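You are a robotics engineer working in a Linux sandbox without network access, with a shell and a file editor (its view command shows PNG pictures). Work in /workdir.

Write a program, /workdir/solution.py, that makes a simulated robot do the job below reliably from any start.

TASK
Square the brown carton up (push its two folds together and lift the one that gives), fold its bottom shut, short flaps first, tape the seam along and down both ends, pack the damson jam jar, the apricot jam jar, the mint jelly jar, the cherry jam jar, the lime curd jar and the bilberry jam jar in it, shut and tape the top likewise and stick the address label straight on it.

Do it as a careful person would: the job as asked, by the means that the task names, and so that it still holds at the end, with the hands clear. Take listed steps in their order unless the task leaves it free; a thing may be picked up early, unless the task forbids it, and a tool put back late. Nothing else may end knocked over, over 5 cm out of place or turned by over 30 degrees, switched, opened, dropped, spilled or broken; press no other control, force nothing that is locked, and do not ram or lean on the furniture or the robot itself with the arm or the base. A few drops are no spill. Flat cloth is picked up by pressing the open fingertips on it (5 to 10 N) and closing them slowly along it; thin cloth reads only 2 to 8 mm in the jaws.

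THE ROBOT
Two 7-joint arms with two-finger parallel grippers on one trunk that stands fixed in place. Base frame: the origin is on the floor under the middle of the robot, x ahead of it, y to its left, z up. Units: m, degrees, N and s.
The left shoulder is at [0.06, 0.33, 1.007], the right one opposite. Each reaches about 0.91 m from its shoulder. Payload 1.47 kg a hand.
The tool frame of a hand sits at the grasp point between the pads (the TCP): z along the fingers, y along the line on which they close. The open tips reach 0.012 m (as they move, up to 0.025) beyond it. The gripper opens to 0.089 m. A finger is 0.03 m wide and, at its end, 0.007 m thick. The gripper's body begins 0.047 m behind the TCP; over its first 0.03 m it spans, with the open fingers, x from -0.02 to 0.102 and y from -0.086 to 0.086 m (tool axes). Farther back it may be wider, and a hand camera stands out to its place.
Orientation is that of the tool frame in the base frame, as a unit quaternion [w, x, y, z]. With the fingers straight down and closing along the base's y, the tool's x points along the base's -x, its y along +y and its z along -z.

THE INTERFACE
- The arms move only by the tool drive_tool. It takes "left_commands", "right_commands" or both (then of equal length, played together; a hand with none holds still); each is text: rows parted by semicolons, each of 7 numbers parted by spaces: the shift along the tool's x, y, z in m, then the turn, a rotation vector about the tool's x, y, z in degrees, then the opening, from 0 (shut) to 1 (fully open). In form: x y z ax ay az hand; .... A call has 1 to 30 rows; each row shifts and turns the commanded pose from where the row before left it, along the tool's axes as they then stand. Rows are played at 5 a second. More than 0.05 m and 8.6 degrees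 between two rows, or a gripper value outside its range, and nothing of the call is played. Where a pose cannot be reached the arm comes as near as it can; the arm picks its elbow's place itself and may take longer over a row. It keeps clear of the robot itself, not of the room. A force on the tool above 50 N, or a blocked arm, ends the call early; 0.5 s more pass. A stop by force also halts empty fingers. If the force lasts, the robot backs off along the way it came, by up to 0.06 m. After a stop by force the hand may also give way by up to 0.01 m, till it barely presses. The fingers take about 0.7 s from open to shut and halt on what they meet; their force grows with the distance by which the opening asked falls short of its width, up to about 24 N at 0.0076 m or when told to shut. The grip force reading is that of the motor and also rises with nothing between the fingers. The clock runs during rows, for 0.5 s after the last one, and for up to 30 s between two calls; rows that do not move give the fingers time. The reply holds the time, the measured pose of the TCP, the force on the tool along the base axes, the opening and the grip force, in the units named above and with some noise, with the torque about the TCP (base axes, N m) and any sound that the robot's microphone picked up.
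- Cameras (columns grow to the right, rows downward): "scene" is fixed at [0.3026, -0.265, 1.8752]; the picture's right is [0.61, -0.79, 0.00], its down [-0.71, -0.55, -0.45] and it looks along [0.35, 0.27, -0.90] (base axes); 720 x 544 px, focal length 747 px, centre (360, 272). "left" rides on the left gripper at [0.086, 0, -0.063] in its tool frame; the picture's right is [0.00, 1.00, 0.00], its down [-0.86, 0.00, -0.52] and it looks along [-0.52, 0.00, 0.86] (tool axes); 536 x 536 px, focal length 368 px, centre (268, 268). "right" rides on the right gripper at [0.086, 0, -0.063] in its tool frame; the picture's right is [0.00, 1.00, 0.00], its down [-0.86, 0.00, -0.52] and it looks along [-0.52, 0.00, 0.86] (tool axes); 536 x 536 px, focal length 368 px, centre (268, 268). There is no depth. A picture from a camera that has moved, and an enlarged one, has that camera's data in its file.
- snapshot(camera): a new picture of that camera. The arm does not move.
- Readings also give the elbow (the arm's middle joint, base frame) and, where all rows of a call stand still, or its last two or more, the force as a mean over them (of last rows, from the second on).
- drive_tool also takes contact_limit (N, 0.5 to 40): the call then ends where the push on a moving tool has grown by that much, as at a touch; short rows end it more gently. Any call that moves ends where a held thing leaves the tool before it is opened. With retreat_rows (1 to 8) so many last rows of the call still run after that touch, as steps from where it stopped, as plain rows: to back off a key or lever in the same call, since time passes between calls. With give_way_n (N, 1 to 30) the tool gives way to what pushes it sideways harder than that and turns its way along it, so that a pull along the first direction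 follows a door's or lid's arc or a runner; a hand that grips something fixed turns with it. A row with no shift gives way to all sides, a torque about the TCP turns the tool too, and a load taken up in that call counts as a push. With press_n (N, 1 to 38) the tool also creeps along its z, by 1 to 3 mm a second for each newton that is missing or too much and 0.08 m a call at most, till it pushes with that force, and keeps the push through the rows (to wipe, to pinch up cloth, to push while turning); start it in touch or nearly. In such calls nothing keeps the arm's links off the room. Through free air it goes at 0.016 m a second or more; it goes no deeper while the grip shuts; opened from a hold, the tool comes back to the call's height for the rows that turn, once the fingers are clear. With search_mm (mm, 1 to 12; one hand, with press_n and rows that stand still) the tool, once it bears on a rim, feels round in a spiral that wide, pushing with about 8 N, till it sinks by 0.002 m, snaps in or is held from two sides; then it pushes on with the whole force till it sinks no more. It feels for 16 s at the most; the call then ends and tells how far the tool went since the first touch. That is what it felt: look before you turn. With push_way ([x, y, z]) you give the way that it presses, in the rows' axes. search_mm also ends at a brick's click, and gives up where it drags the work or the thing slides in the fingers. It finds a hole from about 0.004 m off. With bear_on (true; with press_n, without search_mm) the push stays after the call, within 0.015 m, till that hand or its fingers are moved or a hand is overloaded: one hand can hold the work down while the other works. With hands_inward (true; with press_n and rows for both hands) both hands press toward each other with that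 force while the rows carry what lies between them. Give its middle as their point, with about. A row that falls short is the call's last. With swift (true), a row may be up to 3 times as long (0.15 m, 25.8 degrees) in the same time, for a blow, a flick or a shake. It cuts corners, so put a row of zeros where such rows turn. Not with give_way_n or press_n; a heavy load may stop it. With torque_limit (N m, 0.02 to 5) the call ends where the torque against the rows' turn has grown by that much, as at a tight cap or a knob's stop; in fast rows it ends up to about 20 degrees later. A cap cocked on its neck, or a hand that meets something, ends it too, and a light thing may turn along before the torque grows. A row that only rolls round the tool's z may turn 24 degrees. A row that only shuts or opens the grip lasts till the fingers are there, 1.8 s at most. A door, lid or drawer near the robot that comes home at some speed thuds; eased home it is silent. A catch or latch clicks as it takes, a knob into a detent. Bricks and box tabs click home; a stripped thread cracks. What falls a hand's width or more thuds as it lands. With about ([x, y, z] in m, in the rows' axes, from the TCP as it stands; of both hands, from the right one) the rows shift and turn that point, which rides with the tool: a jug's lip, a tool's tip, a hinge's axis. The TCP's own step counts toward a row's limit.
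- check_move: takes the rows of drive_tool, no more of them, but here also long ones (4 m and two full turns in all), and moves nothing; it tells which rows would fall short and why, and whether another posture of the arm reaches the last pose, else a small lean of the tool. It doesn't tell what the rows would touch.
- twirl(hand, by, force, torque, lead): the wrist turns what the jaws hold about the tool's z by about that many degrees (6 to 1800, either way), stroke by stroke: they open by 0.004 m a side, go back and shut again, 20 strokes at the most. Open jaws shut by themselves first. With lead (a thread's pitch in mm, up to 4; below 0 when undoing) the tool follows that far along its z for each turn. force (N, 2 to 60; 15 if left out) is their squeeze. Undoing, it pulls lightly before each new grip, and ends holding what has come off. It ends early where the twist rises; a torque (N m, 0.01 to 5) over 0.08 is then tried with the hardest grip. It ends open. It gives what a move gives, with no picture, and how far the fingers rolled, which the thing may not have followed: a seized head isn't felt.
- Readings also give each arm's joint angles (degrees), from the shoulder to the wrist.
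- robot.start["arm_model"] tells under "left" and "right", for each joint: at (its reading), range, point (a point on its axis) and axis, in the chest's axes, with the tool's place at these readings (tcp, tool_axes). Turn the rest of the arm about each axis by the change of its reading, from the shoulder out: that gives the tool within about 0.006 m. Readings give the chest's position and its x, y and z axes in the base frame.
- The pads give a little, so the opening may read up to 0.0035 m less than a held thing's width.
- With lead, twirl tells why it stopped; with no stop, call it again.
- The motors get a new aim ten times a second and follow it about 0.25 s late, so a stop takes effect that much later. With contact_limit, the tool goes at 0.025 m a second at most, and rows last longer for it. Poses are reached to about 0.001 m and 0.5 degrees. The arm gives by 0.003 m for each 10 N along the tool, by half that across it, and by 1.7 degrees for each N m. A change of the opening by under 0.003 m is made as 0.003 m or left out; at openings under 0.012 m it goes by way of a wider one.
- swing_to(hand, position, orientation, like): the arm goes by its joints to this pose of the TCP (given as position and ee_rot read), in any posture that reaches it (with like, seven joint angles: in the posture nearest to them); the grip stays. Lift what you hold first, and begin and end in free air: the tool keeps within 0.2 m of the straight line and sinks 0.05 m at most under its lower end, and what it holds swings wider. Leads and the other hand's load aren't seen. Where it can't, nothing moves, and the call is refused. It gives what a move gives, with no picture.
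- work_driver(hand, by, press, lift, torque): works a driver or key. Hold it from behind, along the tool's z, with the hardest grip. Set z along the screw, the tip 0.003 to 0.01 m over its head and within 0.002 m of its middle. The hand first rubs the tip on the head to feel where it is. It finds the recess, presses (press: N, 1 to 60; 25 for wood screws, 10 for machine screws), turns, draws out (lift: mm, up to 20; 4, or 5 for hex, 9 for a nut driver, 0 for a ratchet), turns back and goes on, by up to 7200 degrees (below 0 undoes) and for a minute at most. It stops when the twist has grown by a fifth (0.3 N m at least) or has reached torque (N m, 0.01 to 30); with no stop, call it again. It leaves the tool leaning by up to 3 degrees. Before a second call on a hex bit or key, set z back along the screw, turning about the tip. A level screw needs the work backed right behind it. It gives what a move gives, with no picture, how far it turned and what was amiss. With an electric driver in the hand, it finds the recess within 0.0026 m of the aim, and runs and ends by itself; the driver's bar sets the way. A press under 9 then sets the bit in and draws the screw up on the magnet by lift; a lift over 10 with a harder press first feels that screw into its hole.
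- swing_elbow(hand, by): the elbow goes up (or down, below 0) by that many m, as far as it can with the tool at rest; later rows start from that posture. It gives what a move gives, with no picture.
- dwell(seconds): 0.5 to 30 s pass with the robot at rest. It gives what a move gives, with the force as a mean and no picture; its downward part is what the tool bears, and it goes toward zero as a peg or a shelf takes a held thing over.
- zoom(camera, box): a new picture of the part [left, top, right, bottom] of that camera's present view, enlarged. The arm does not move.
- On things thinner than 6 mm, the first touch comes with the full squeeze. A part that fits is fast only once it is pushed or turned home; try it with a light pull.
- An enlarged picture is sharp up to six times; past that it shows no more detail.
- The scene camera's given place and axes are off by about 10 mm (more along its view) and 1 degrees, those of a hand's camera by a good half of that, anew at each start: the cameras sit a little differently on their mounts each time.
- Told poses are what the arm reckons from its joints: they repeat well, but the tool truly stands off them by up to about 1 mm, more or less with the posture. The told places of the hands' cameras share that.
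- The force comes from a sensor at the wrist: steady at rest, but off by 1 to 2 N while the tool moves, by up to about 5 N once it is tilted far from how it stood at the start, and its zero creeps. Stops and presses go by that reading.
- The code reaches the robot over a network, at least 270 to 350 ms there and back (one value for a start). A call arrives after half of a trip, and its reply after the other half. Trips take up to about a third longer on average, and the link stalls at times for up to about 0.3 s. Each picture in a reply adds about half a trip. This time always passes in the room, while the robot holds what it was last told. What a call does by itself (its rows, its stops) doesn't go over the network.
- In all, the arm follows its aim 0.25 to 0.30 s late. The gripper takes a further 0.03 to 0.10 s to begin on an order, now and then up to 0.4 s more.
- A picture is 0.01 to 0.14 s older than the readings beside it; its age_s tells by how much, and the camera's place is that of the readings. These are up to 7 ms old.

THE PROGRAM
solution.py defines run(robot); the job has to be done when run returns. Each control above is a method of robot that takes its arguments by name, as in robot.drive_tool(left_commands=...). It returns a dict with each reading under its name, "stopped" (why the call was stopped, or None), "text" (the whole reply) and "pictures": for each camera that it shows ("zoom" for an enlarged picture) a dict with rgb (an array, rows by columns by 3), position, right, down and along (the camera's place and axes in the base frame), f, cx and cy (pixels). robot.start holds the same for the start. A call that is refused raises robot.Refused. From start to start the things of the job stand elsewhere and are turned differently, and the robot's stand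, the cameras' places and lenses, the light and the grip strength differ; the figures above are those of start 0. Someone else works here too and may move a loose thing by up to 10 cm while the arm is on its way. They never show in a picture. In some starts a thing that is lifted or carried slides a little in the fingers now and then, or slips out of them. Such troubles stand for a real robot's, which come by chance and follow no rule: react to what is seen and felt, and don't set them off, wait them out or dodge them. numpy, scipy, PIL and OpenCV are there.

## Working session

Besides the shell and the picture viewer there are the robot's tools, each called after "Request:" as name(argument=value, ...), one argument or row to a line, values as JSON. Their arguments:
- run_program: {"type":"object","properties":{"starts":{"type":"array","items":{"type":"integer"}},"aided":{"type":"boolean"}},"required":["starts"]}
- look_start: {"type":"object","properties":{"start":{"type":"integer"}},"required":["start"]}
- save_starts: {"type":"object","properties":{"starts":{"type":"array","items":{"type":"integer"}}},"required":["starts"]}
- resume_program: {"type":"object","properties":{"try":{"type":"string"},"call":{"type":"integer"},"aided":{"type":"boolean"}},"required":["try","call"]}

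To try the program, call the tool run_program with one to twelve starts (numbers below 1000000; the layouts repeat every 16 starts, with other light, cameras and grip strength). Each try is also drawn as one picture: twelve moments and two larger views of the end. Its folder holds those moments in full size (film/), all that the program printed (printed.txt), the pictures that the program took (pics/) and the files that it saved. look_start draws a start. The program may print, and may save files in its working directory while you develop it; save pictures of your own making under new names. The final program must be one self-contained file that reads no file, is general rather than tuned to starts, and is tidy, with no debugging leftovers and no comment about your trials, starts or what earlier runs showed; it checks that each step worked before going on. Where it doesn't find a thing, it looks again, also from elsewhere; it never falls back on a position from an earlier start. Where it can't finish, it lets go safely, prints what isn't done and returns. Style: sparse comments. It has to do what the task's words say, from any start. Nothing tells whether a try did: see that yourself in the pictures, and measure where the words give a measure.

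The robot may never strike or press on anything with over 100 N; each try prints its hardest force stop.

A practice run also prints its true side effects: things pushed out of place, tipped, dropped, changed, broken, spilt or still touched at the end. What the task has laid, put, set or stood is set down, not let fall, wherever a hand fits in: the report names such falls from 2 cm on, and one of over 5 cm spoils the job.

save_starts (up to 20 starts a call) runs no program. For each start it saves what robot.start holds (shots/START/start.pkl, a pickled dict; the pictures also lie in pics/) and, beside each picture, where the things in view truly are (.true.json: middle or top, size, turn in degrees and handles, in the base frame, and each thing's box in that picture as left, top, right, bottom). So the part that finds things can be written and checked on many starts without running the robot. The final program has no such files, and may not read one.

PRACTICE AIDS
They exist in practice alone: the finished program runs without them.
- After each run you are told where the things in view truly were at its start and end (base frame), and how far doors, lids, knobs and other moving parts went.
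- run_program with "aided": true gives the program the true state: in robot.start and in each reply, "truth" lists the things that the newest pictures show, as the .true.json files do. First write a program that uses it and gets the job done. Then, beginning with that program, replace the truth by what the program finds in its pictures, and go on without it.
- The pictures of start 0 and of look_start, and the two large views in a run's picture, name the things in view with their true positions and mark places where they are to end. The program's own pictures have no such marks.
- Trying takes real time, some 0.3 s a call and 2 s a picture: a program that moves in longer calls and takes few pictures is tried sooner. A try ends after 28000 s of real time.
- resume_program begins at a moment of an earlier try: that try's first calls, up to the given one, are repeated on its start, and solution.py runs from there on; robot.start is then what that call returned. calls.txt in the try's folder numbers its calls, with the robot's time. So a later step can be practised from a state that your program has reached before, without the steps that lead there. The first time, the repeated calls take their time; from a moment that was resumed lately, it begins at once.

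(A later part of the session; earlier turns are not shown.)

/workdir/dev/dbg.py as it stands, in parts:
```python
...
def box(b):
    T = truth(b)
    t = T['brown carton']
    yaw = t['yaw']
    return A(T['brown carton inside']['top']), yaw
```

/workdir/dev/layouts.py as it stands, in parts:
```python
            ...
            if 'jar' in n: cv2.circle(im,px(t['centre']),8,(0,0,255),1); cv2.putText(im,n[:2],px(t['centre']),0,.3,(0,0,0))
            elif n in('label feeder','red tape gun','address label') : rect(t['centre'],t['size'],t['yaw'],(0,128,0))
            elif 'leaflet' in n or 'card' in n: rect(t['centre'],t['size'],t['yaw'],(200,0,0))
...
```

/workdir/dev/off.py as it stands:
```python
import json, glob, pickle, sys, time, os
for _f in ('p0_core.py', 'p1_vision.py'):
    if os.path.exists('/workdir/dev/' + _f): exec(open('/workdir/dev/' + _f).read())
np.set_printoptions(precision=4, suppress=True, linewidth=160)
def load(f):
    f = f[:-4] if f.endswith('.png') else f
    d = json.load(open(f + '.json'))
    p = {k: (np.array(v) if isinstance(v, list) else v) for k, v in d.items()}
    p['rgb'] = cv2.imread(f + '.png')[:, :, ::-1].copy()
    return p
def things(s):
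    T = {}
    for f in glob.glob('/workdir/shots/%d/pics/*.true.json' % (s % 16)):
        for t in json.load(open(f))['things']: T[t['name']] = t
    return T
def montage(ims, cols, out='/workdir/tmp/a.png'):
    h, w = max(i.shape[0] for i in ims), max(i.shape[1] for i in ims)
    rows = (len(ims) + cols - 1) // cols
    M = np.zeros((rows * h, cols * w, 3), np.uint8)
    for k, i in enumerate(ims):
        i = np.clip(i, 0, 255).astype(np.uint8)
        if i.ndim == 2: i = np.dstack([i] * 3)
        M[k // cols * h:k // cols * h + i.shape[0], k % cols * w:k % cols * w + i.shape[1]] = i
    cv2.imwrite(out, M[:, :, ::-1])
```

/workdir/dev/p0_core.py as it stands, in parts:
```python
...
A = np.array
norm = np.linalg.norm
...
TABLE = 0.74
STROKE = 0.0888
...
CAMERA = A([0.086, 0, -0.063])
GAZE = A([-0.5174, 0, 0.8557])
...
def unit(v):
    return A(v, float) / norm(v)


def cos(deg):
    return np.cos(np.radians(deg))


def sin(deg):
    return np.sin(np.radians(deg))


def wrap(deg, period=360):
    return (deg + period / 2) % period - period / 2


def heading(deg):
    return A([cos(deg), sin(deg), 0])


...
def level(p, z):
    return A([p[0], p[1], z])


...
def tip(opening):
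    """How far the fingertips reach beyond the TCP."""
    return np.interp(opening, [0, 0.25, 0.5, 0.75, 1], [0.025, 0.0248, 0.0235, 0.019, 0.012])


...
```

View /workdir/tmp/a.png

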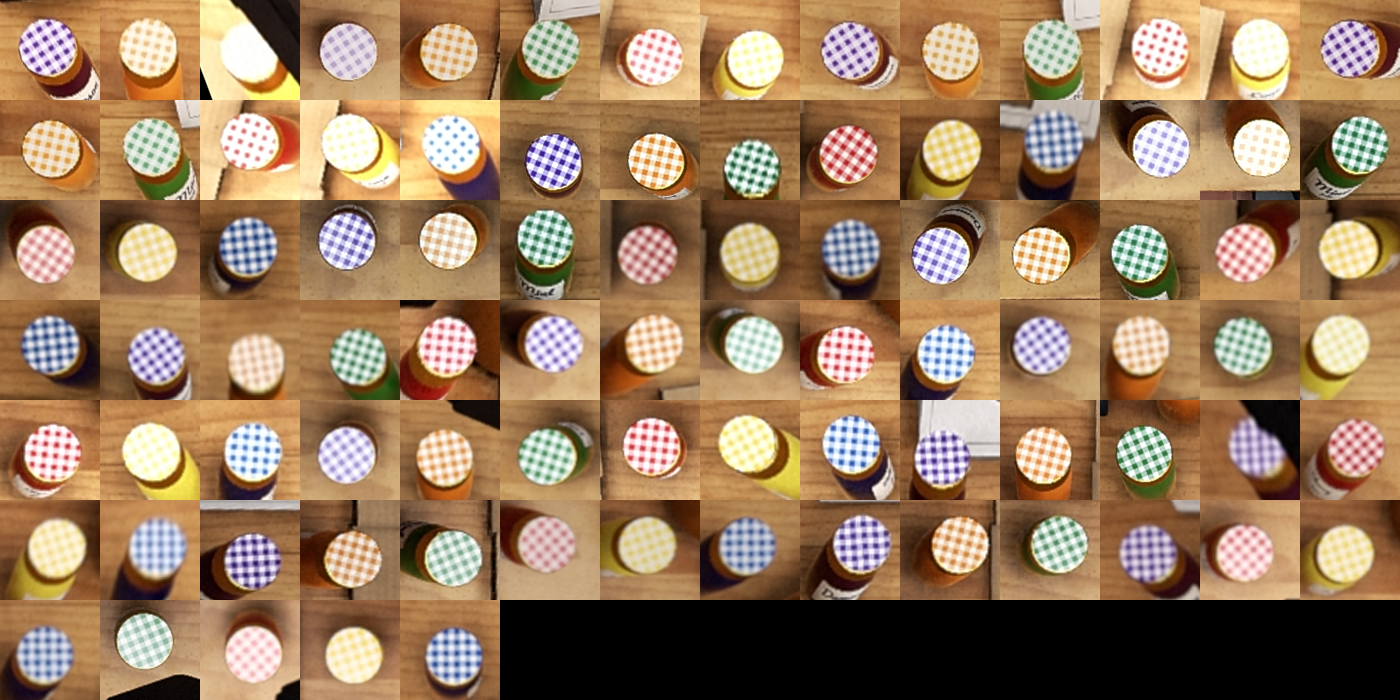

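```bash
cd /workdir/dev; cat > p1_vision.py <<'E'


JARS = {'damson jam': 262, 'apricot jam': 33, 'mint jelly': 145, 'cherry jam': 357, 'lime curd': 54, 'bilberry jam': 214}
LID = 0.805
LID_RADIUS = 0.023


def ring(count):
    angles = np.arange(count) * 360 / count
    return np.column_stack([cos(angles), sin(angles), np.zeros(count)])


def blur(image, sigma):
    return cv2.GaussianBlur(image, (0, 0), sigma)


def sample(image, uv):
    """Interpolated values of an image at (column, row) places."""
    flat = np.float32(uv).reshape(-1, 2)
    size = len(flat)
    grid = np.resize(flat, (-(-size // 1000), 1000, 2))
    values = cv2.remap(image, grid, None, cv2.INTER_LINEAR, borderMode=cv2.BORDER_REPLICATE)
    return values.reshape(-1, *image.shape[2:])[:size].reshape(*uv.shape[:-1], *image.shape[2:])


def peaks(score, least, apart):
    rows, columns = np.nonzero((score >= ndimage.maximum_filter(score, apart)) & (score > least))
    return sorted(zip(rows, columns), key=lambda at: -score[at])


class View:
    """A hand camera's picture, with the camera's place corrected for how it sits on its mount."""

    def __init__(self, picture, hand, gap, mount):
        self.hand = hand
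        self.rgb = np.float32(picture['rgb'])
        self.told = A(picture['position']), np.column_stack([picture[k] for k in ('right', 'down', 'along')])
        self.f, self.centre = picture['f'], A([picture['cx'], picture['cy']])
        self.remount(mount)
        self.open = self.clear_of_fingers(gap)

    def remount(self, mount):
        self.eye = self.told[0] + self.told[1] @ mount[:3]
        self.axes = self.told[1] @ Rotation.from_rotvec(mount[3:]).as_matrix()

    def clear_of_fingers(self, gap):
        mask = np.ones(self.rgb.shape[:2], np.float32)
        axes = np.column_stack([Y, np.cross(GAZE, Y), GAZE])
        for s in (-1, 1):
            corners = A([[x, s * (gap / 2 + y), z] for x in (-0.016, 0.016)
                         for y, z in ((0, tip(gap / STROKE)), (0.008, tip(gap / STROKE)), (0.03, -0.04), (-0.01, -0.05))])
            seen = (corners - CAMERA) @ axes
            cv2.fillConvexPoly(mask, cv2.convexHull(np.int32(self.centre + self.f * seen[:, :2] / seen[:, 2:])), 0)
        mask = cv2.erode(mask, np.ones((45, 45)))
        mask[:2] = mask[-2:] = mask[:, :2] = mask[:, -2:] = 0
        return mask

    def project(self, points):
        seen = (points - self.eye) @ self.axes
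        return self.centre + self.f * seen[..., :2] / np.maximum(seen[..., 2:], 1e-3)

    def on_plane(self, uv, z):
        ray = self.axes @ np.r_[(uv - self.centre) / self.f, 1]
        return self.eye + ray * (z - self.eye[2]) / ray[2]

    def colours(self, points):
        return sample(self.rgb, self.project(points))

    def shows(self, points):
        return sample(self.open, self.project(points)) > 0.99

    def overhead(self, z, pitch, reach=0.42):
        """The picture laid on a level plane: places, colours and where they are valid."""
        steps = np.arange(-reach, reach, pitch)
        x, y = np.meshgrid(self.eye[0] + steps, self.eye[1] + steps, indexing='ij')
        places = np.dstack([x, y, np.full_like(x, z)])
        return places, self.colours(places), self.shows(places)


def disc_contrast(image, inner, outer):
    """How far an image falls off outward, on all but a few sides, around each pixel."""
    at = lambda shift: np.roll(image, tuple(-np.round(shift[:2]).astype(int)), (0, 1))
    falls = np.sort([at(inner * d) - at(outer * d) for d in ring(16)], 0)
    return falls[2:8].mean(0)


def fit_circle(view, centre, radius, channel, slack=0.005):
    """Middle of a level disc that is brighter in channel than what lies round it, and the share of its rim found."""
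    spokes = ring(48)
    radii = radius + np.arange(-slack, slack, 0.00025)
    for _ in range(2):
        profile = channel(view.colours(centre + spokes[:, None] * radii[:, None]))
        fall = -ndimage.gaussian_filter(profile, (0.7, 3), order=(0, 1), mode=('wrap', 'nearest'))
        found = radii[fall.argmax(1)] - radius
        miss = lambda q: spokes[:, :2] @ q[:2] + q[2] - found
        fit = least_squares(miss, np.zeros(3), loss='cauchy', f_scale=0.0005)
        centre = centre + np.r_[fit.x[:2], 0]
    return centre, np.mean(abs(fit.fun) < 0.0012) * (abs(fit.x[2]) < 0.002)


def gingham(view, centre):
    """How strongly a disc is chequered, and the colour that its dark checks take away."""
    steps = np.arange(-16, 16) * 0.001
    offsets = np.dstack([*np.meshgrid(steps, steps), np.zeros((32, 32))])
    patch = view.colours(centre + offsets)
    grey = patch.sum(2)
    window = np.outer(np.hanning(32), np.hanning(32))
    power = abs(np.fft.fft2((grey - grey.mean()) * window, (128, 128))) ** 2
    waves = np.hypot(*np.meshgrid(*[np.fft.fftfreq(128)] * 2))
    crossed = np.minimum(power, np.roll(np.rot90(power), 1, 0))
    checks = crossed[(waves > 1 / 10) & (waves < 1 / 7)].max() / power.sum() * 100
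    low, high = np.quantile(grey, [0.3, 0.7])
    light, dark = patch[grey >= high].mean(0), patch[grey <= low].mean(0)
    return checks, 1 - dark / light


def find_lids(view):
    """Middles and tints of the jar lids that a picture shows."""
    pitch = 0.002
    places, rgb, valid = view.overhead(LID, pitch)
    blue = blur(rgb[..., 2], 1.1)
    score = disc_contrast(blue, 0.018 / pitch, 0.028 / pitch) / (blur(blue, 4) + 20) * ndimage.minimum_filter(valid, 27)
    lids = []
    for at in peaks(score, 0.05, 15)[:12]:
        centre, rim = fit_circle(view, places[at], LID_RADIUS, lambda c: c[..., 2] + 0.5 * c[..., 1])
        checks, tint = gingham(view, centre)
        lids.append((centre, tint, score[at], rim, checks))
    return lids
E
cat > t1.py <<'E'
exec(open('off.py').read())
import colorsys
G, B = [], []
miss = 0
def files(s):
    return [f for f in sorted(glob.glob('/workdir/runs/034_start%d/pics/*.png' % s) or glob.glob('/workdir/shots/%d/pics/*.png' % s)) if 'scene' not in f]
t0 = time.time(); n = 0; ims = []
for s in range(16):
    T = {k: level(t['centre'], LID) for k, t in things(s).items() if 'jar' in k}
    for f in files(s):
        v = View(load(f), 'x', 0.0888, np.zeros(6)); n += 1
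        L = find_lids(v); seen = set()
        for c, tint, sc, rim, ch in L:
            k = min(T, key=lambda k: norm(T[k] - c))
            if norm(T[k] - c) < 0.025:
                seen.add(k); G.append((sc, rim, ch, k[:3], colorsys.rgb_to_hsv(*(1 - tint))[0] * 360, tint.max(), f[-26:]))
            else: B.append((sc, rim, ch, f[-26:], c))
        for k, c in T.items():
            if k not in seen and v.shows(c + 0.035 * ring(8)).all() and abs(c - v.eye)[:2].max() < 0.38: print('miss', f[-26:], k)
print(n, (time.time() - t0) / n, len(G), len(B))
for i, nm in enumerate(('score', 'rim', 'checks')):
    print(nm, 'good', np.quantile([g[i] for g in G], [0, .02, .05, .1, .5]), 'bad', np.quantile([g[i] for g in B], [.5, .9, .98, 1]))
for k in sorted({g[3] for g in G}):
    print(k, np.quantile([wrap(g[4] - 100) + 100 for g in G if g[3] == k], [0, .1, .5, .9, 1]).round())
for g in sorted(G, key=lambda g: g[2])[:8]: print(g)
for g in sorted(B, key=lambda g: -g[2] * g[1])[:8]: print(g)
E
python3 t1.py
```

```text
56 0.0997768257345472 135 533
score good [0.0947 0.1428 0.2249 0.3582 0.5369] bad [0.0892 0.2266 0.3244 0.4403]
rim good [0.     0.5708 0.6687 0.7583 0.9583] bad [0.4167 0.5208 0.6042 0.6875]
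checks good [0.0043 0.0259 0.4526 0.5013 0.5678] bad [0.0147 0.0494 0.0829 0.1083]
apr [27. 28. 33. 36. 40.]
bil [ 28. 211. 219. 221. 224.]
che [-5. -3. -1.  3.  4.]
dam [248. 253. 259. 269. 270.]
lim [28. 50. 53. 59. 60.]
min [ 69. 122. 135. 142. 150.]
(np.float32(0.11471279), np.float64(0.6041666666666666), np.float64(0.004291856164697511), 'min', np.float32(69.41969), np.float32(0.96452624), '4_start1/pics/004_left.png')
(np.float32(0.19451566), np.float64(0.0), np.float64(0.004616721614708481), 'lim', np.float32(45.501595), np.float32(0.6031451), '_start0/pics/007_right.png')
(np.float32(0.11270329), np.float64(0.5), np.float64(0.007054848708966894), 'lim', np.float32(28.389875), np.float32(0.935555), 'hots/15/pics/000_right.png')
(np.float32(0.09467485), np.float64(0.4583333333333333), np.float64(0.03475713097380817), 'bil', np.float32(27.560205), np.float32(0.7944869), '_start3/pics/005_right.png')
(np.float32(0.46420884), np.float64(1.0), np.float64(0.39361068676282895), 'lim', np.float32(56.581093), np.float32(0.19859082), 'hots/14/pics/000_right.png')
(np.float32(0.43572193), np.float64(0.9583333333333334), np.float64(0.41269524285258585), 'bil', np.float32(208.36127), np.float32(0.24897951), '_start0/pics/010_right.png')
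(np.float32(0.4165943), np.float64(0.9583333333333334), np.float64(0.43462230756049647), 'che', np.float32(3.7043345), np.float32(0.27688044), '_start0/pics/010_right.png')
(np.float32(0.44689327), np.float64(1.0), np.float64(0.46037123757321624), 'lim', np.float32(59.431858), np.float32(0.14614064), '_start0/pics/010_right.png')
(np.float32(0.07555669), np.float64(0.625), np.float64(0.08050827800988787), 'hots/10/pics/000_right.png', array([ 0.4936, -0.3491,  0.805 ]))
(np.float32(0.08995517), np.float64(0.5416666666666666), np.float64(0.0852252069379969), '_start2/pics/000_right.png', array([ 0.4181, -0.2481,  0.805 ]))
(np.float32(0.09360398), np.float64(0.5208333333333334), np.float64(0.0882542216142903), 'shots/7/pics/000_right.png', array([ 0.4175, -0.0519,  0.805 ]))
(np.float32(0.058976635), np.float64(0.5416666666666666), np.float64(0.0835711557665667), 'hots/12/pics/000_right.png', array([ 0.5152, -0.2833,  0.805 ]))
(np.float32(0.06748737), np.float64(0.3958333333333333), np.float64(0.09963920035775363), '4_start0/pics/009_left.png', array([0.6835, 0.4519, 0.805 ]))
(np.float32(0.061860498), np.float64(0.5416666666666666), np.float64(0.0726708714464793), 'shots/13/pics/000_left.png', array([0.3886, 0.3786, 0.805 ]))
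(np.float32(0.13553832), np.float64(0.5), np.float64(0.07504650524665396), '4_start2/pics/000_left.png', array([0.6794, 0.2748, 0.805 ]))
(np.float32(0.087111734), np.float64(0.3958333333333333), np.float64(0.09325919865960466), 'hots/14/pics/000_right.png', array([0.4691, 0.014 , 0.805 ]))
```

```bash
cd /workdir/dev; python3 - <<'E'
s = open('p1_vision.py').read()
a = s.index("        checks, tint = gingham(view, centre)")
s = s[:a] + '''        checks, tint = gingham(view, centre)
        if checks > 0.22 and rim > 0.45 and all(norm(centre - other) > 0.03 for other, _ in lids):
            lids.append((centre, tint))
    return lids


def gather(sightings, within):
    """Groups sightings, each of which begins with a place, by that place."""
    groups = []
    for sighting in sightings:
        near = [g for g in groups if norm(np.mean([s[0] for s in g], 0) - sighting[0]) < within]
        if near:
            near[0].append(sighting)
        else:
            groups.append([sighting])
    return groups


def calibrate(views):
    """How the two cameras sit on their mounts, such that all pictures agree on where the lids are."""
    groups = gather([(c, view, view.project(c)) for view in views for c, _ in find_lids(view)], 0.035)
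    leeway = np.tile([0.006] * 3 + [0.012] * 3, 2)

    def miss(q):
        for view in views:
            view.remount(q[:6] if view.hand == 'left' else q[6:])
        places = [A([view.on_plane(uv, LID) for _, view, uv in group]) for group in groups]
        return np.concatenate([(p - p.mean(0)).ravel() / 0.0005 for p in places] + [0.5 * q / leeway])

    q = least_squares(miss, np.zeros(12), x_scale=leeway).x
    q = least_squares(miss, q, x_scale=leeway, loss='cauchy', f_scale=2).x
    calibrate.rest = miss(q)
    return {'left': q[:6], 'right': q[6:]}
'''
open('p1_vision.py', 'w').write(s)
E
cat > t2.py <<'E'
exec(open('off.py').read())
def survey(run, s):
    fs = [f for f in sorted(glob.glob('/workdir/runs/%03d_start%d/pics/*.png' % (run, s))) if 'scene' not in f][:8]
    return [View(load(f), 'left' if 'left' in f else 'right', 0.0888, np.zeros(6)) for f in fs]
if __name__ == '__main__':
  for s in range(4):
    T = {k: level(t['centre'], LID) for k, t in things(s).items() if 'jar' in k}
    V = survey(34, s)
    t0 = time.time(); m = calibrate(V)
    print(s, m, 'rms', calibrate.rest[:-12].std() * .5, time.time() - t0)
    for g in gather([(c,) for v in V for c, _ in find_lids(v)], .02):
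        c = np.mean([x[0] for x in g], 0); k = min(T, key=lambda k: norm(T[k] - c))
        print('   ', k[:4], len(g), ((c - T[k])[:2] * 1000).round(1), end=';')
    print()
E
python3 t2.py
```

```text
0 {'left': array([-0.0021, -0.0015,  0.0024, -0.0009,  0.0027, -0.0025]), 'right': array([-0.0048,  0.0011, -0.0049, -0.0034, -0.0028, -0.0042])} rms 0.10871387464109958 0.7544724941253662
    dams 4 [ 0.  -0.3];    apri 4 [-0.2  0.5];    mint 3 [ 0.7 -0.2];    lime 3 [ 0.3 -1.5];    bilb 3 [ 0.2 -1.7];    cher 3 [ 0.2 -1.2];
1 {'left': array([ 0.0032,  0.0052, -0.0037, -0.0074, -0.0011,  0.0075]), 'right': array([-0.004 ,  0.0018,  0.0073,  0.0077,  0.0091, -0.0151])} rms 0.1518485027860643 0.7258150577545166
    dams 4 [-2.3  1.2];    apri 4 [-1.3  1. ];    lime 4 [0.2 0.2];    cher 4 [-0.1  0.1];    bilb 4 [0.6 1.1];    mint 3 [ 0.8 -0.7];
2 {'left': array([ 0.0019, -0.0053, -0.005 , -0.02  ,  0.0072,  0.0033]), 'right': array([-0.0018, -0.0034,  0.0042, -0.0016, -0.0035,  0.0015])} rms 0.14849758550540335 0.6937246322631836
    dams 4 [-0.9  0.8];    mint 4 [-1.4  0.7];    apri 2 [-0.6  0.9];    bilb 3 [-1.3  1.4];    cher 3 [-0.5  2.2];    lime 3 [-0.3  0.7];
3 {'left': array([-0.0008,  0.0023, -0.0052, -0.0039, -0.0146, -0.0026]), 'right': array([ 0.0026,  0.0001, -0.0036,  0.0052,  0.0038,  0.0002])} rms 0.18839382976578806 0.7222311496734619
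    mint 4 [ 0.5 -0.4];    apri 4 [ 0.6 -0.7];    dams 4 [ 0.8 -1. ];    lime 4 [-0.3 -1.5];    cher 2 [-1.  -0.9];    bilb 3 [-0.4 -1.4];
```

```bash
cd /workdir/dev; cat > t3.py <<'E'
exec(open('t2.py').read().replace("__name__ == '__main__'", '0'))
ims = []
for s in range(4):
    V = survey(34, s); calibrate(V)
    k = 0.003
    x, y = np.meshgrid(np.arange(1.0, .25, -k), np.arange(.72, -.78, -k), indexing='ij')
    P = np.dstack([x, y, np.full_like(x, .745)])
    S = np.ma.masked_array([v.colours(P) for v in V], [np.dstack([~v.shows(P)] * 3) for v in V])
    L = np.ma.log(S + 8)
    ims.append(np.ma.median(S, 0).filled(0))
    ims.append(np.ma.median(L[..., 0] - L[..., 1], 0).filled(0) * 350)
    ims.append(np.ma.median(L[..., 1] - L[..., 2], 0).filled(0) * 300)
montage(ims, 3)
E
python3 t3.py
```

```text
(no output)
```

View /workdir/tmp/a.png

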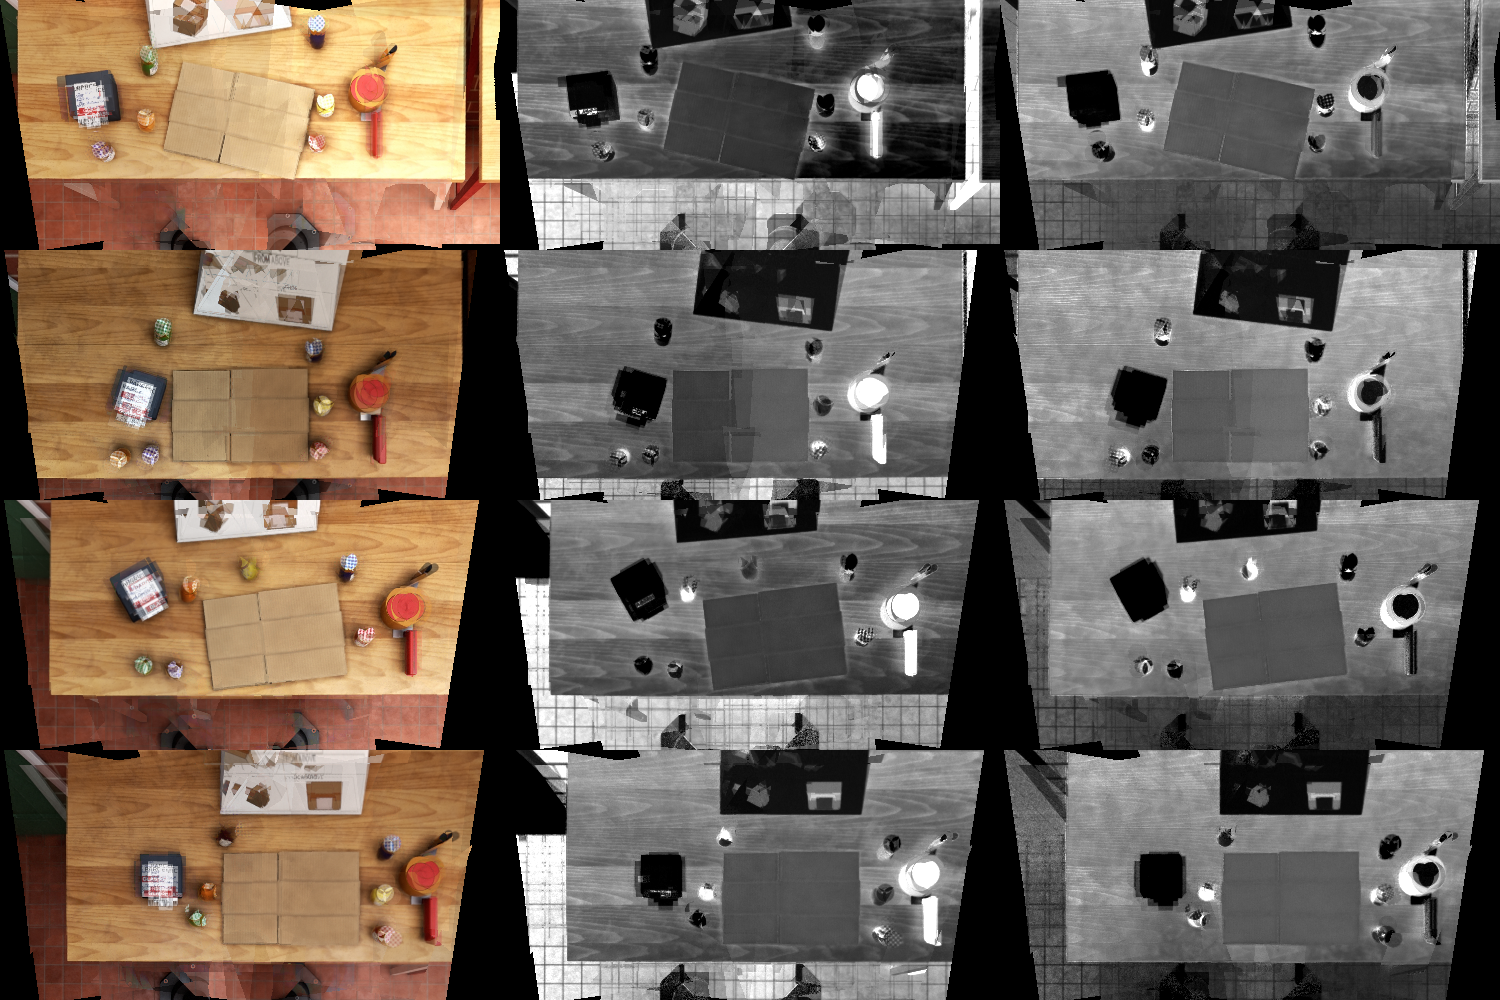

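```bash
cd /workdir/dev; python3 - <<'E'
s = open('p1_vision.py').read()
s = s.replace('''        self.rgb = np.float32(picture['rgb'])
''', '''        self.rgb = np.float32(picture['rgb'])
        self.smoothed = {}
''')
s = s.replace('''    def shows(self, points):''', '''    def tones(self, sigma):
        if sigma not in self.smoothed:
            self.smoothed[sigma] = blur(tones(self.rgb), sigma)
        return self.smoothed[sigma]

    def shows(self, points):''')
s = s.replace('''def peaks(''', '''def tones(rgb):
    """Lightness, redness and yellowness, as logarithms so that the light's strength drops out."""
    r, g, b = np.moveaxis(np.log(rgb + 8), -1, 0)
    return np.stack([(r + g + b) / 3, r - g, g - b], -1)


def peaks(''')
s += '''

def place(points, poses):
    """Points of a thing's own frame, for each of its poses (x, y, yaw)."""
    x, y, yaw = np.moveaxis(A(poses, float)[..., None, :], -1, 0)
    a, b, z = np.moveaxis(A(points, float), -1, 0)
    c, s = cos(yaw), sin(yaw)
    return np.stack(np.broadcast_arrays(x + c * a - s * b, y + s * a + c * b, z), -1)


def sides(corners):
    return list(zip(corners, np.roll(corners, -1, 0)))


def rectangle(x0, x1, y0, y1, z):
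    return A([[x0, y0, z], [x1, y0, z], [x1, y1, z], [x0, y1, z]])


class Outline:
    """A thing's edges, in short pieces. A step tells how the tones change from an edge's right to its left."""

    def __init__(self, edges, step=None, panels=(), piece=0.04):
        pieces = []
        for a, b in edges:
            count = max(1, round(norm(b - a) / piece))
            along = (np.arange(4 * count) + 0.5) / (4 * count)
            pieces.append((a + along[:, None] * (b - a)).reshape(count, 4, 3))
        self.pieces = np.concatenate(pieces)
        self.step, self.panels = step, panels

    def unhidden(self, view, pose):
        points = place(self.pieces.reshape(-1, 3), pose)
        seen = view.shows(points)
        for panel in self.panels:
            corner, a, _, b = place(panel, pose)
            normal = unit(np.cross(a - corner, b - corner))
            depth = (points - corner) @ normal
            share = depth / (depth - (view.eye - corner) @ normal + 1e-9)
            hit = points + share[:, None] * (view.eye - points) - corner
            inside = [abs(hit @ side / (side @ side) - 0.5) < 0.5 - 0.003 / norm(side) for side in (a - corner, b - corner)]
            seen &= ~((abs(depth) > 0.005) & (share > 0) & (share < 1) & inside[0] & inside[1])
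        return self.pieces[seen.reshape(-1, 4).all(1)]

    def strengths(self, view, pieces, poses, sigma):
        uv = view.project(place(pieces.reshape(-1, 3), poses)).reshape(len(poses), -1, 4, 2)
        run = uv[:, :, 3:] - uv[:, :, :1]
        left = run[..., ::-1] * [1, -1] / (norm(run, axis=-1, keepdims=True) + 1e-6) * 1.2 * sigma
        change = (sample(view.tones(sigma), uv + left) - sample(view.tones(sigma), uv - left)).mean(2)
        size = norm(change * [1, 2, 2], axis=-1) if self.step is None else change @ self.step
        return size / (abs(size) + 0.15)

    def fit(self, views, pose, slack, turn):
        """The best pose within slack and turn of the given one, and how well the edges show there."""
        pose, span = A(pose, float), A([slack, slack, turn])
        radius = norm(self.pieces[..., :2], axis=-1).max()
        for sigma in (4, 2, 1, 1):
            pitch = A([1, 1, np.degrees(1 / radius)]) * min(0.0013 * sigma, span[0] / 3)
            grids = [np.arange(-n, n + 1) * p for n, p in zip(np.ceil(span / pitch), pitch)]
            poses = pose + np.stack(np.meshgrid(*grids), -1).reshape(-1, 3)
            seen = [(view, self.unhidden(view, pose)) for view in views]
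            seen = [(view, pieces) for view, pieces in seen if len(pieces)]
            count = sum(len(pieces) for _, pieces in seen)
            if count < len(self.pieces) / 5:
                return pose, 0.0
            score = np.concatenate([sum(self.strengths(view, pieces, batch, sigma).sum(1) for view, pieces in seen)
                                    for batch in np.array_split(poses, 1 + len(poses) // 2000)]) / count
            pose, span = poses[score.argmax()], 1.2 * pitch
        return pose, score.max()


class Plan:
    """The table top seen from above, put together from several pictures."""
    PITCH = 0.004

    def __init__(self, views):
        self.xs, self.ys = np.arange(0.2, 1.05, self.PITCH), np.arange(-0.8, 0.8, self.PITCH)
        x, y = np.meshgrid(self.xs, self.ys, indexing='ij')
        self.places = np.dstack([x, y, np.full_like(x, TABLE)])
        layers = np.ma.masked_array([sample(view.tones(1), view.project(self.places)) for view in views],
                                    [np.dstack([~view.shows(self.places)] * 3) for view in views])
        self.tones = np.float32(np.ma.median(layers, 0).filled(0))
        self.light, self.red, self.yellow = np.moveaxis(self.tones, -1, 0)
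        self.brown = (self.yellow > 0.16) & (self.yellow > self.red - 0.12)

    def at(self, image, points):
        return sample(np.float32(image), (points[..., 1::-1] - [self.ys[0], self.xs[0]]) / self.PITCH)

    def front_edge(self):
        share = self.brown[self.xs < 0.6][:, abs(self.ys + 0.05) < 0.5].mean(1)
        return self.xs[np.cumsum(share - 0.45).argmin()] + self.PITCH / 2

    def card(self):
        """The two ends of the instruction card's foot."""
        white = (abs(self.yellow) < 0.16) & (abs(self.red) < 0.16) & (self.light > np.median(self.light[self.brown]) - 0.3)
        white &= self.places[..., 0] > self.front_edge() + 0.2
        white = ndimage.binary_opening(ndimage.binary_closing(white, iterations=2), iterations=2)
        parts, count = ndimage.label(white)
        if not count:
            return None
        part = parts == 1 + np.bincount(parts.ravel())[1:].argmax()
        columns = np.nonzero(part.any(0))[0]
        foot = self.places[part.argmax(0)[columns], columns, :2]
        if len(foot) < 50:
            return None
        lines = [(a, unit(b - a)) for a, b in zip(foot[::2], foot[30::2])]
        on_line = max((abs((foot - a) @ [d[1], -d[0]]) < 0.007 for a, d in lines), key=np.sum)
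        line, ends = np.polyfit(foot[on_line, 1], foot[on_line, 0], 1), foot[on_line][[0, -1], 1]
        return np.column_stack([np.polyval(line, ends), ends, [TABLE] * 2])


def flat_outline():
    edges = sides(rectangle(-0.137, 0.137, -0.204, 0.204, TABLE + 0.007))
    return Outline(edges, A([0, -0.5, -1.5]))


def find_flat(views):
    """Pose of the flat carton; its x runs from the bottom flaps to the top flaps."""
    plan = Plan(views)
    inner, outer = (Outline(sides(rectangle(-0.137 - m, 0.137 + m, -0.205 - m, 0.205 + m, 0)), piece=1).pieces.reshape(-1, 3) for m in (-0.01, 0.01))
    poses = np.stack(np.meshgrid(np.arange(0.44, 0.8, 0.008), np.arange(-0.3, 0.25, 0.008), np.arange(-45, 46, 3)), -1).reshape(-1, 3)
    within, without = place(inner, poses), place(outer, poses)
    contrast = np.clip(abs(plan.at(plan.yellow, without) - plan.at(plan.yellow, within)), 0, 0.12) * plan.at(plan.brown, within)
    score = contrast.mean(1) - plan.at(plan.yellow, within).std(1)
    return flat_outline().fit(views, poses[score.argmax()], 0.012, 4)


def find_gun(views):
    """Pose of the lying tape gun: its roller's place, and the way from its handle to there."""
    redness = lambda rgb: tones(rgb) @ np.float32([0, 1, -1])
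    hubs = []
    for view in views:
        places, rgb, valid = view.overhead(0.798, 0.003)
        score = disc_contrast(blur(redness(rgb), 1), 9, 14) * ndimage.minimum_filter(valid, 25)
        for at in peaks(score, 0.4, 15)[:1]:
            centre, rim = fit_circle(view, places[at], 0.0355, redness)
            if rim > 0.6:
                hubs.append((centre, view))
    if not hubs:
        return None
    group = max(gather(hubs, 0.02), key=len)
    hub = np.mean([centre for centre, _ in group], 0)
    yaws = np.arange(-180, 180, 0.25)
    poses = np.column_stack([np.tile(hub[:2], (len(yaws), 1)), yaws])
    score = 0
    for _, view in group:
        lines = [place([[a, b - 0.028, 0.771] for a in np.linspace(-0.17, -0.08, 10)], poses) for b in (-0.006, 0.006, -0.019, 0.019)]
        red = [np.clip(redness(view.colours(line)), -0.1, 0.6) for line in lines]
        score += ((red[0] + red[1] - red[2] - red[3]) * view.shows(lines[0])).mean(1)
    yaw = yaws[ndimage.gaussian_filter1d(score, 6, mode='wrap').argmax()]
    return np.r_[place([[0.106, -0.06, 0]], [*hub[:2], yaw])[0, :2], yaw]


def find_label(views, z=0.816, near=None):
    """Pose of the label, with its x from the bar code to the heading."""
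    white = Outline(sides(rectangle(-0.057, 0.057, -0.038, 0.038, z)), A([0.5, -0.5, -0.5]))
    band = Outline(sides(rectangle(-0.026, -0.010, -0.033, 0.033, z)), A([0, 1, -0.5]))
    found = []
    for view in views:
        places, rgb, valid = view.overhead(z, 0.004)
        blue = np.log(rgb[..., 2] + 30)
        score = disc_contrast(blur(blue, 2), 6, 16) * ndimage.minimum_filter(valid, 15)
        for at in peaks(score, 0.15, 15)[:3] if near is None else [None]:
            pose, fit = white.fit([view], [*(places[at] if near is None else near)[:2], 0], 0.025, 90)
            ways = A([pose, pose + [0, 0, 180]])
            red = band.strengths(view, band.pieces, ways, 2).mean(1)
            found.append((fit + red.max(), ways[red.argmax()]))
    if not found:
        return None, 0
    score, pose = max(found, key=lambda f: f[0])
    pose, fit = white.fit(views, pose, 0.004, 3)
    return np.r_[pose[:2], wrap(pose[2])], score
'''
open('p1_vision.py', 'w').write(s)
E
cat > t3.py <<'E'
exec(open('t2.py').read().replace("__name__ == '__main__'", '0'))
def flat_truth(T):
    t = T['brown carton inside']; yaw = t['yaw'] + 90
    return np.r_[place([[0.045, -0.085, 0]], [*t['top'][:2], yaw])[0, :2], yaw]
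def err(a, b): return 'None' if a is None else '(%.1f %.1f %.1f)' % (*(1000 * (a - b)[:2]), wrap(a[2] - b[2]))
def check(run, s):
    V = survey(run, s); calibrate(V); T = things(s)
    t0 = time.time(); f, q = find_flat(V); t1 = time.time()
    g = find_gun(V); t2 = time.time(); l, ql = find_label(V); t3 = time.time()
    P = Plan(V); cd = P.card()
    gt = T.get('red tape gun'); gt = gt and A([gt['centre'][0] + .141, gt['centre'][1] - .05, 0])
    lt = T['address label']; lt = A([*lt['centre'][:2], lt['yaw'] + 90])
    print(s, 'flat', err(f, flat_truth(T)), '%.2f' % q, 'gun', err(g, gt) if gt is not None else g, 'label', err(l, lt), '%.2f' % ql, 'edge %.3f' % P.front_edge(), cd[:, :2].ravel().round(3), 't %.1f %.1f %.1f' % (t1 - t0, t2 - t1, t3 - t2))
if __name__ == '__main__':
    for s in range(4): check(34, s)
E
python3 t3.py
```

```text
0 flat (1.9 -1.7 0.7) 0.41 gun [ 0.8191 -0.4366 -0.5   ] label (0.2 0.3 -0.1) 1.43 edge 0.462 [ 0.928 -0.152  0.863  0.256] t 0.5 0.1 0.4
1 flat (-0.5 0.8 1.4) 0.33 gun (3.1 2.1 0.5) label (-0.7 0.9 0.0) 1.51 edge 0.314 [ 0.765 -0.272  0.813  0.132] t 0.4 0.1 0.5
2 flat (-0.6 0.8 0.3) 0.47 gun [ 0.7704 -0.5288  1.    ] label (0.4 0.5 0.3) 1.40 edge 0.410 [ 0.917 -0.228  0.879  0.184] t 0.4 0.1 0.4
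3 flat (1.0 -1.4 0.5) 0.38 gun [ 0.7224 -0.581   2.25  ] label (0.9 -0.3 -0.2) 1.46 edge 0.362 [ 0.812 -0.36   0.816  0.052] t 0.4 0.1 0.6
```

```bash
cd /workdir/dev; cat > t4.py <<'E'
exec(open('t3.py').read().replace("if __name__ == '__main__':\n    for s", 'if 0:\n    for s'))
def patch(v, pose, x0, x1, y0, y1, z, k, lines=()):
    a, b = np.meshgrid(np.arange(x1, x0, -k), np.arange(y1, y0, -k), indexing='ij')
    im = np.ascontiguousarray(v.colours(place(np.dstack([a, b, np.full_like(a, z)]).reshape(-1, 3), pose)).reshape(*a.shape, 3))
    for ax, val in lines:
        if ax == 0: im[int(round((x1 - val) / k)), ::6] = (0, 255, 255)
        else: im[::6, int(round((y1 - val) / k))] = (0, 255, 255)
    return im
if __name__ == '__main__':
    V = survey(34, 1); calibrate(V); f = flat_truth(things(1))
    L = [(0, -.137), (0, .137), (0, .05), (0, -.05), (1, .205), (1, -.205), (1, .035)]
    ims = [patch(V[i], f, -.16, .16, -.23, .23, .75, .0006, L) for i in (0, 4, 1, 5)]
    montage(ims, 2)
    ims = []
    for s, g in ((1, [.669, -.435, 0]), (3, [.719, -.585, 0])):
        V = survey(34, s); calibrate(V)
        ims += [patch(V[i], g, -.31, .03, -.03, .13, z, .0007, [(0, -.106), (1, .06), (1, .032), (0, -.2945), (0, -.166), (0, 0), (1, 0)]) for z in (.798, .775) for i in (3, 5, 7)]
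    montage(ims, 6, '/workdir/tmp/b.png')
E
python3 t4.py
```

```text
(no output)
```

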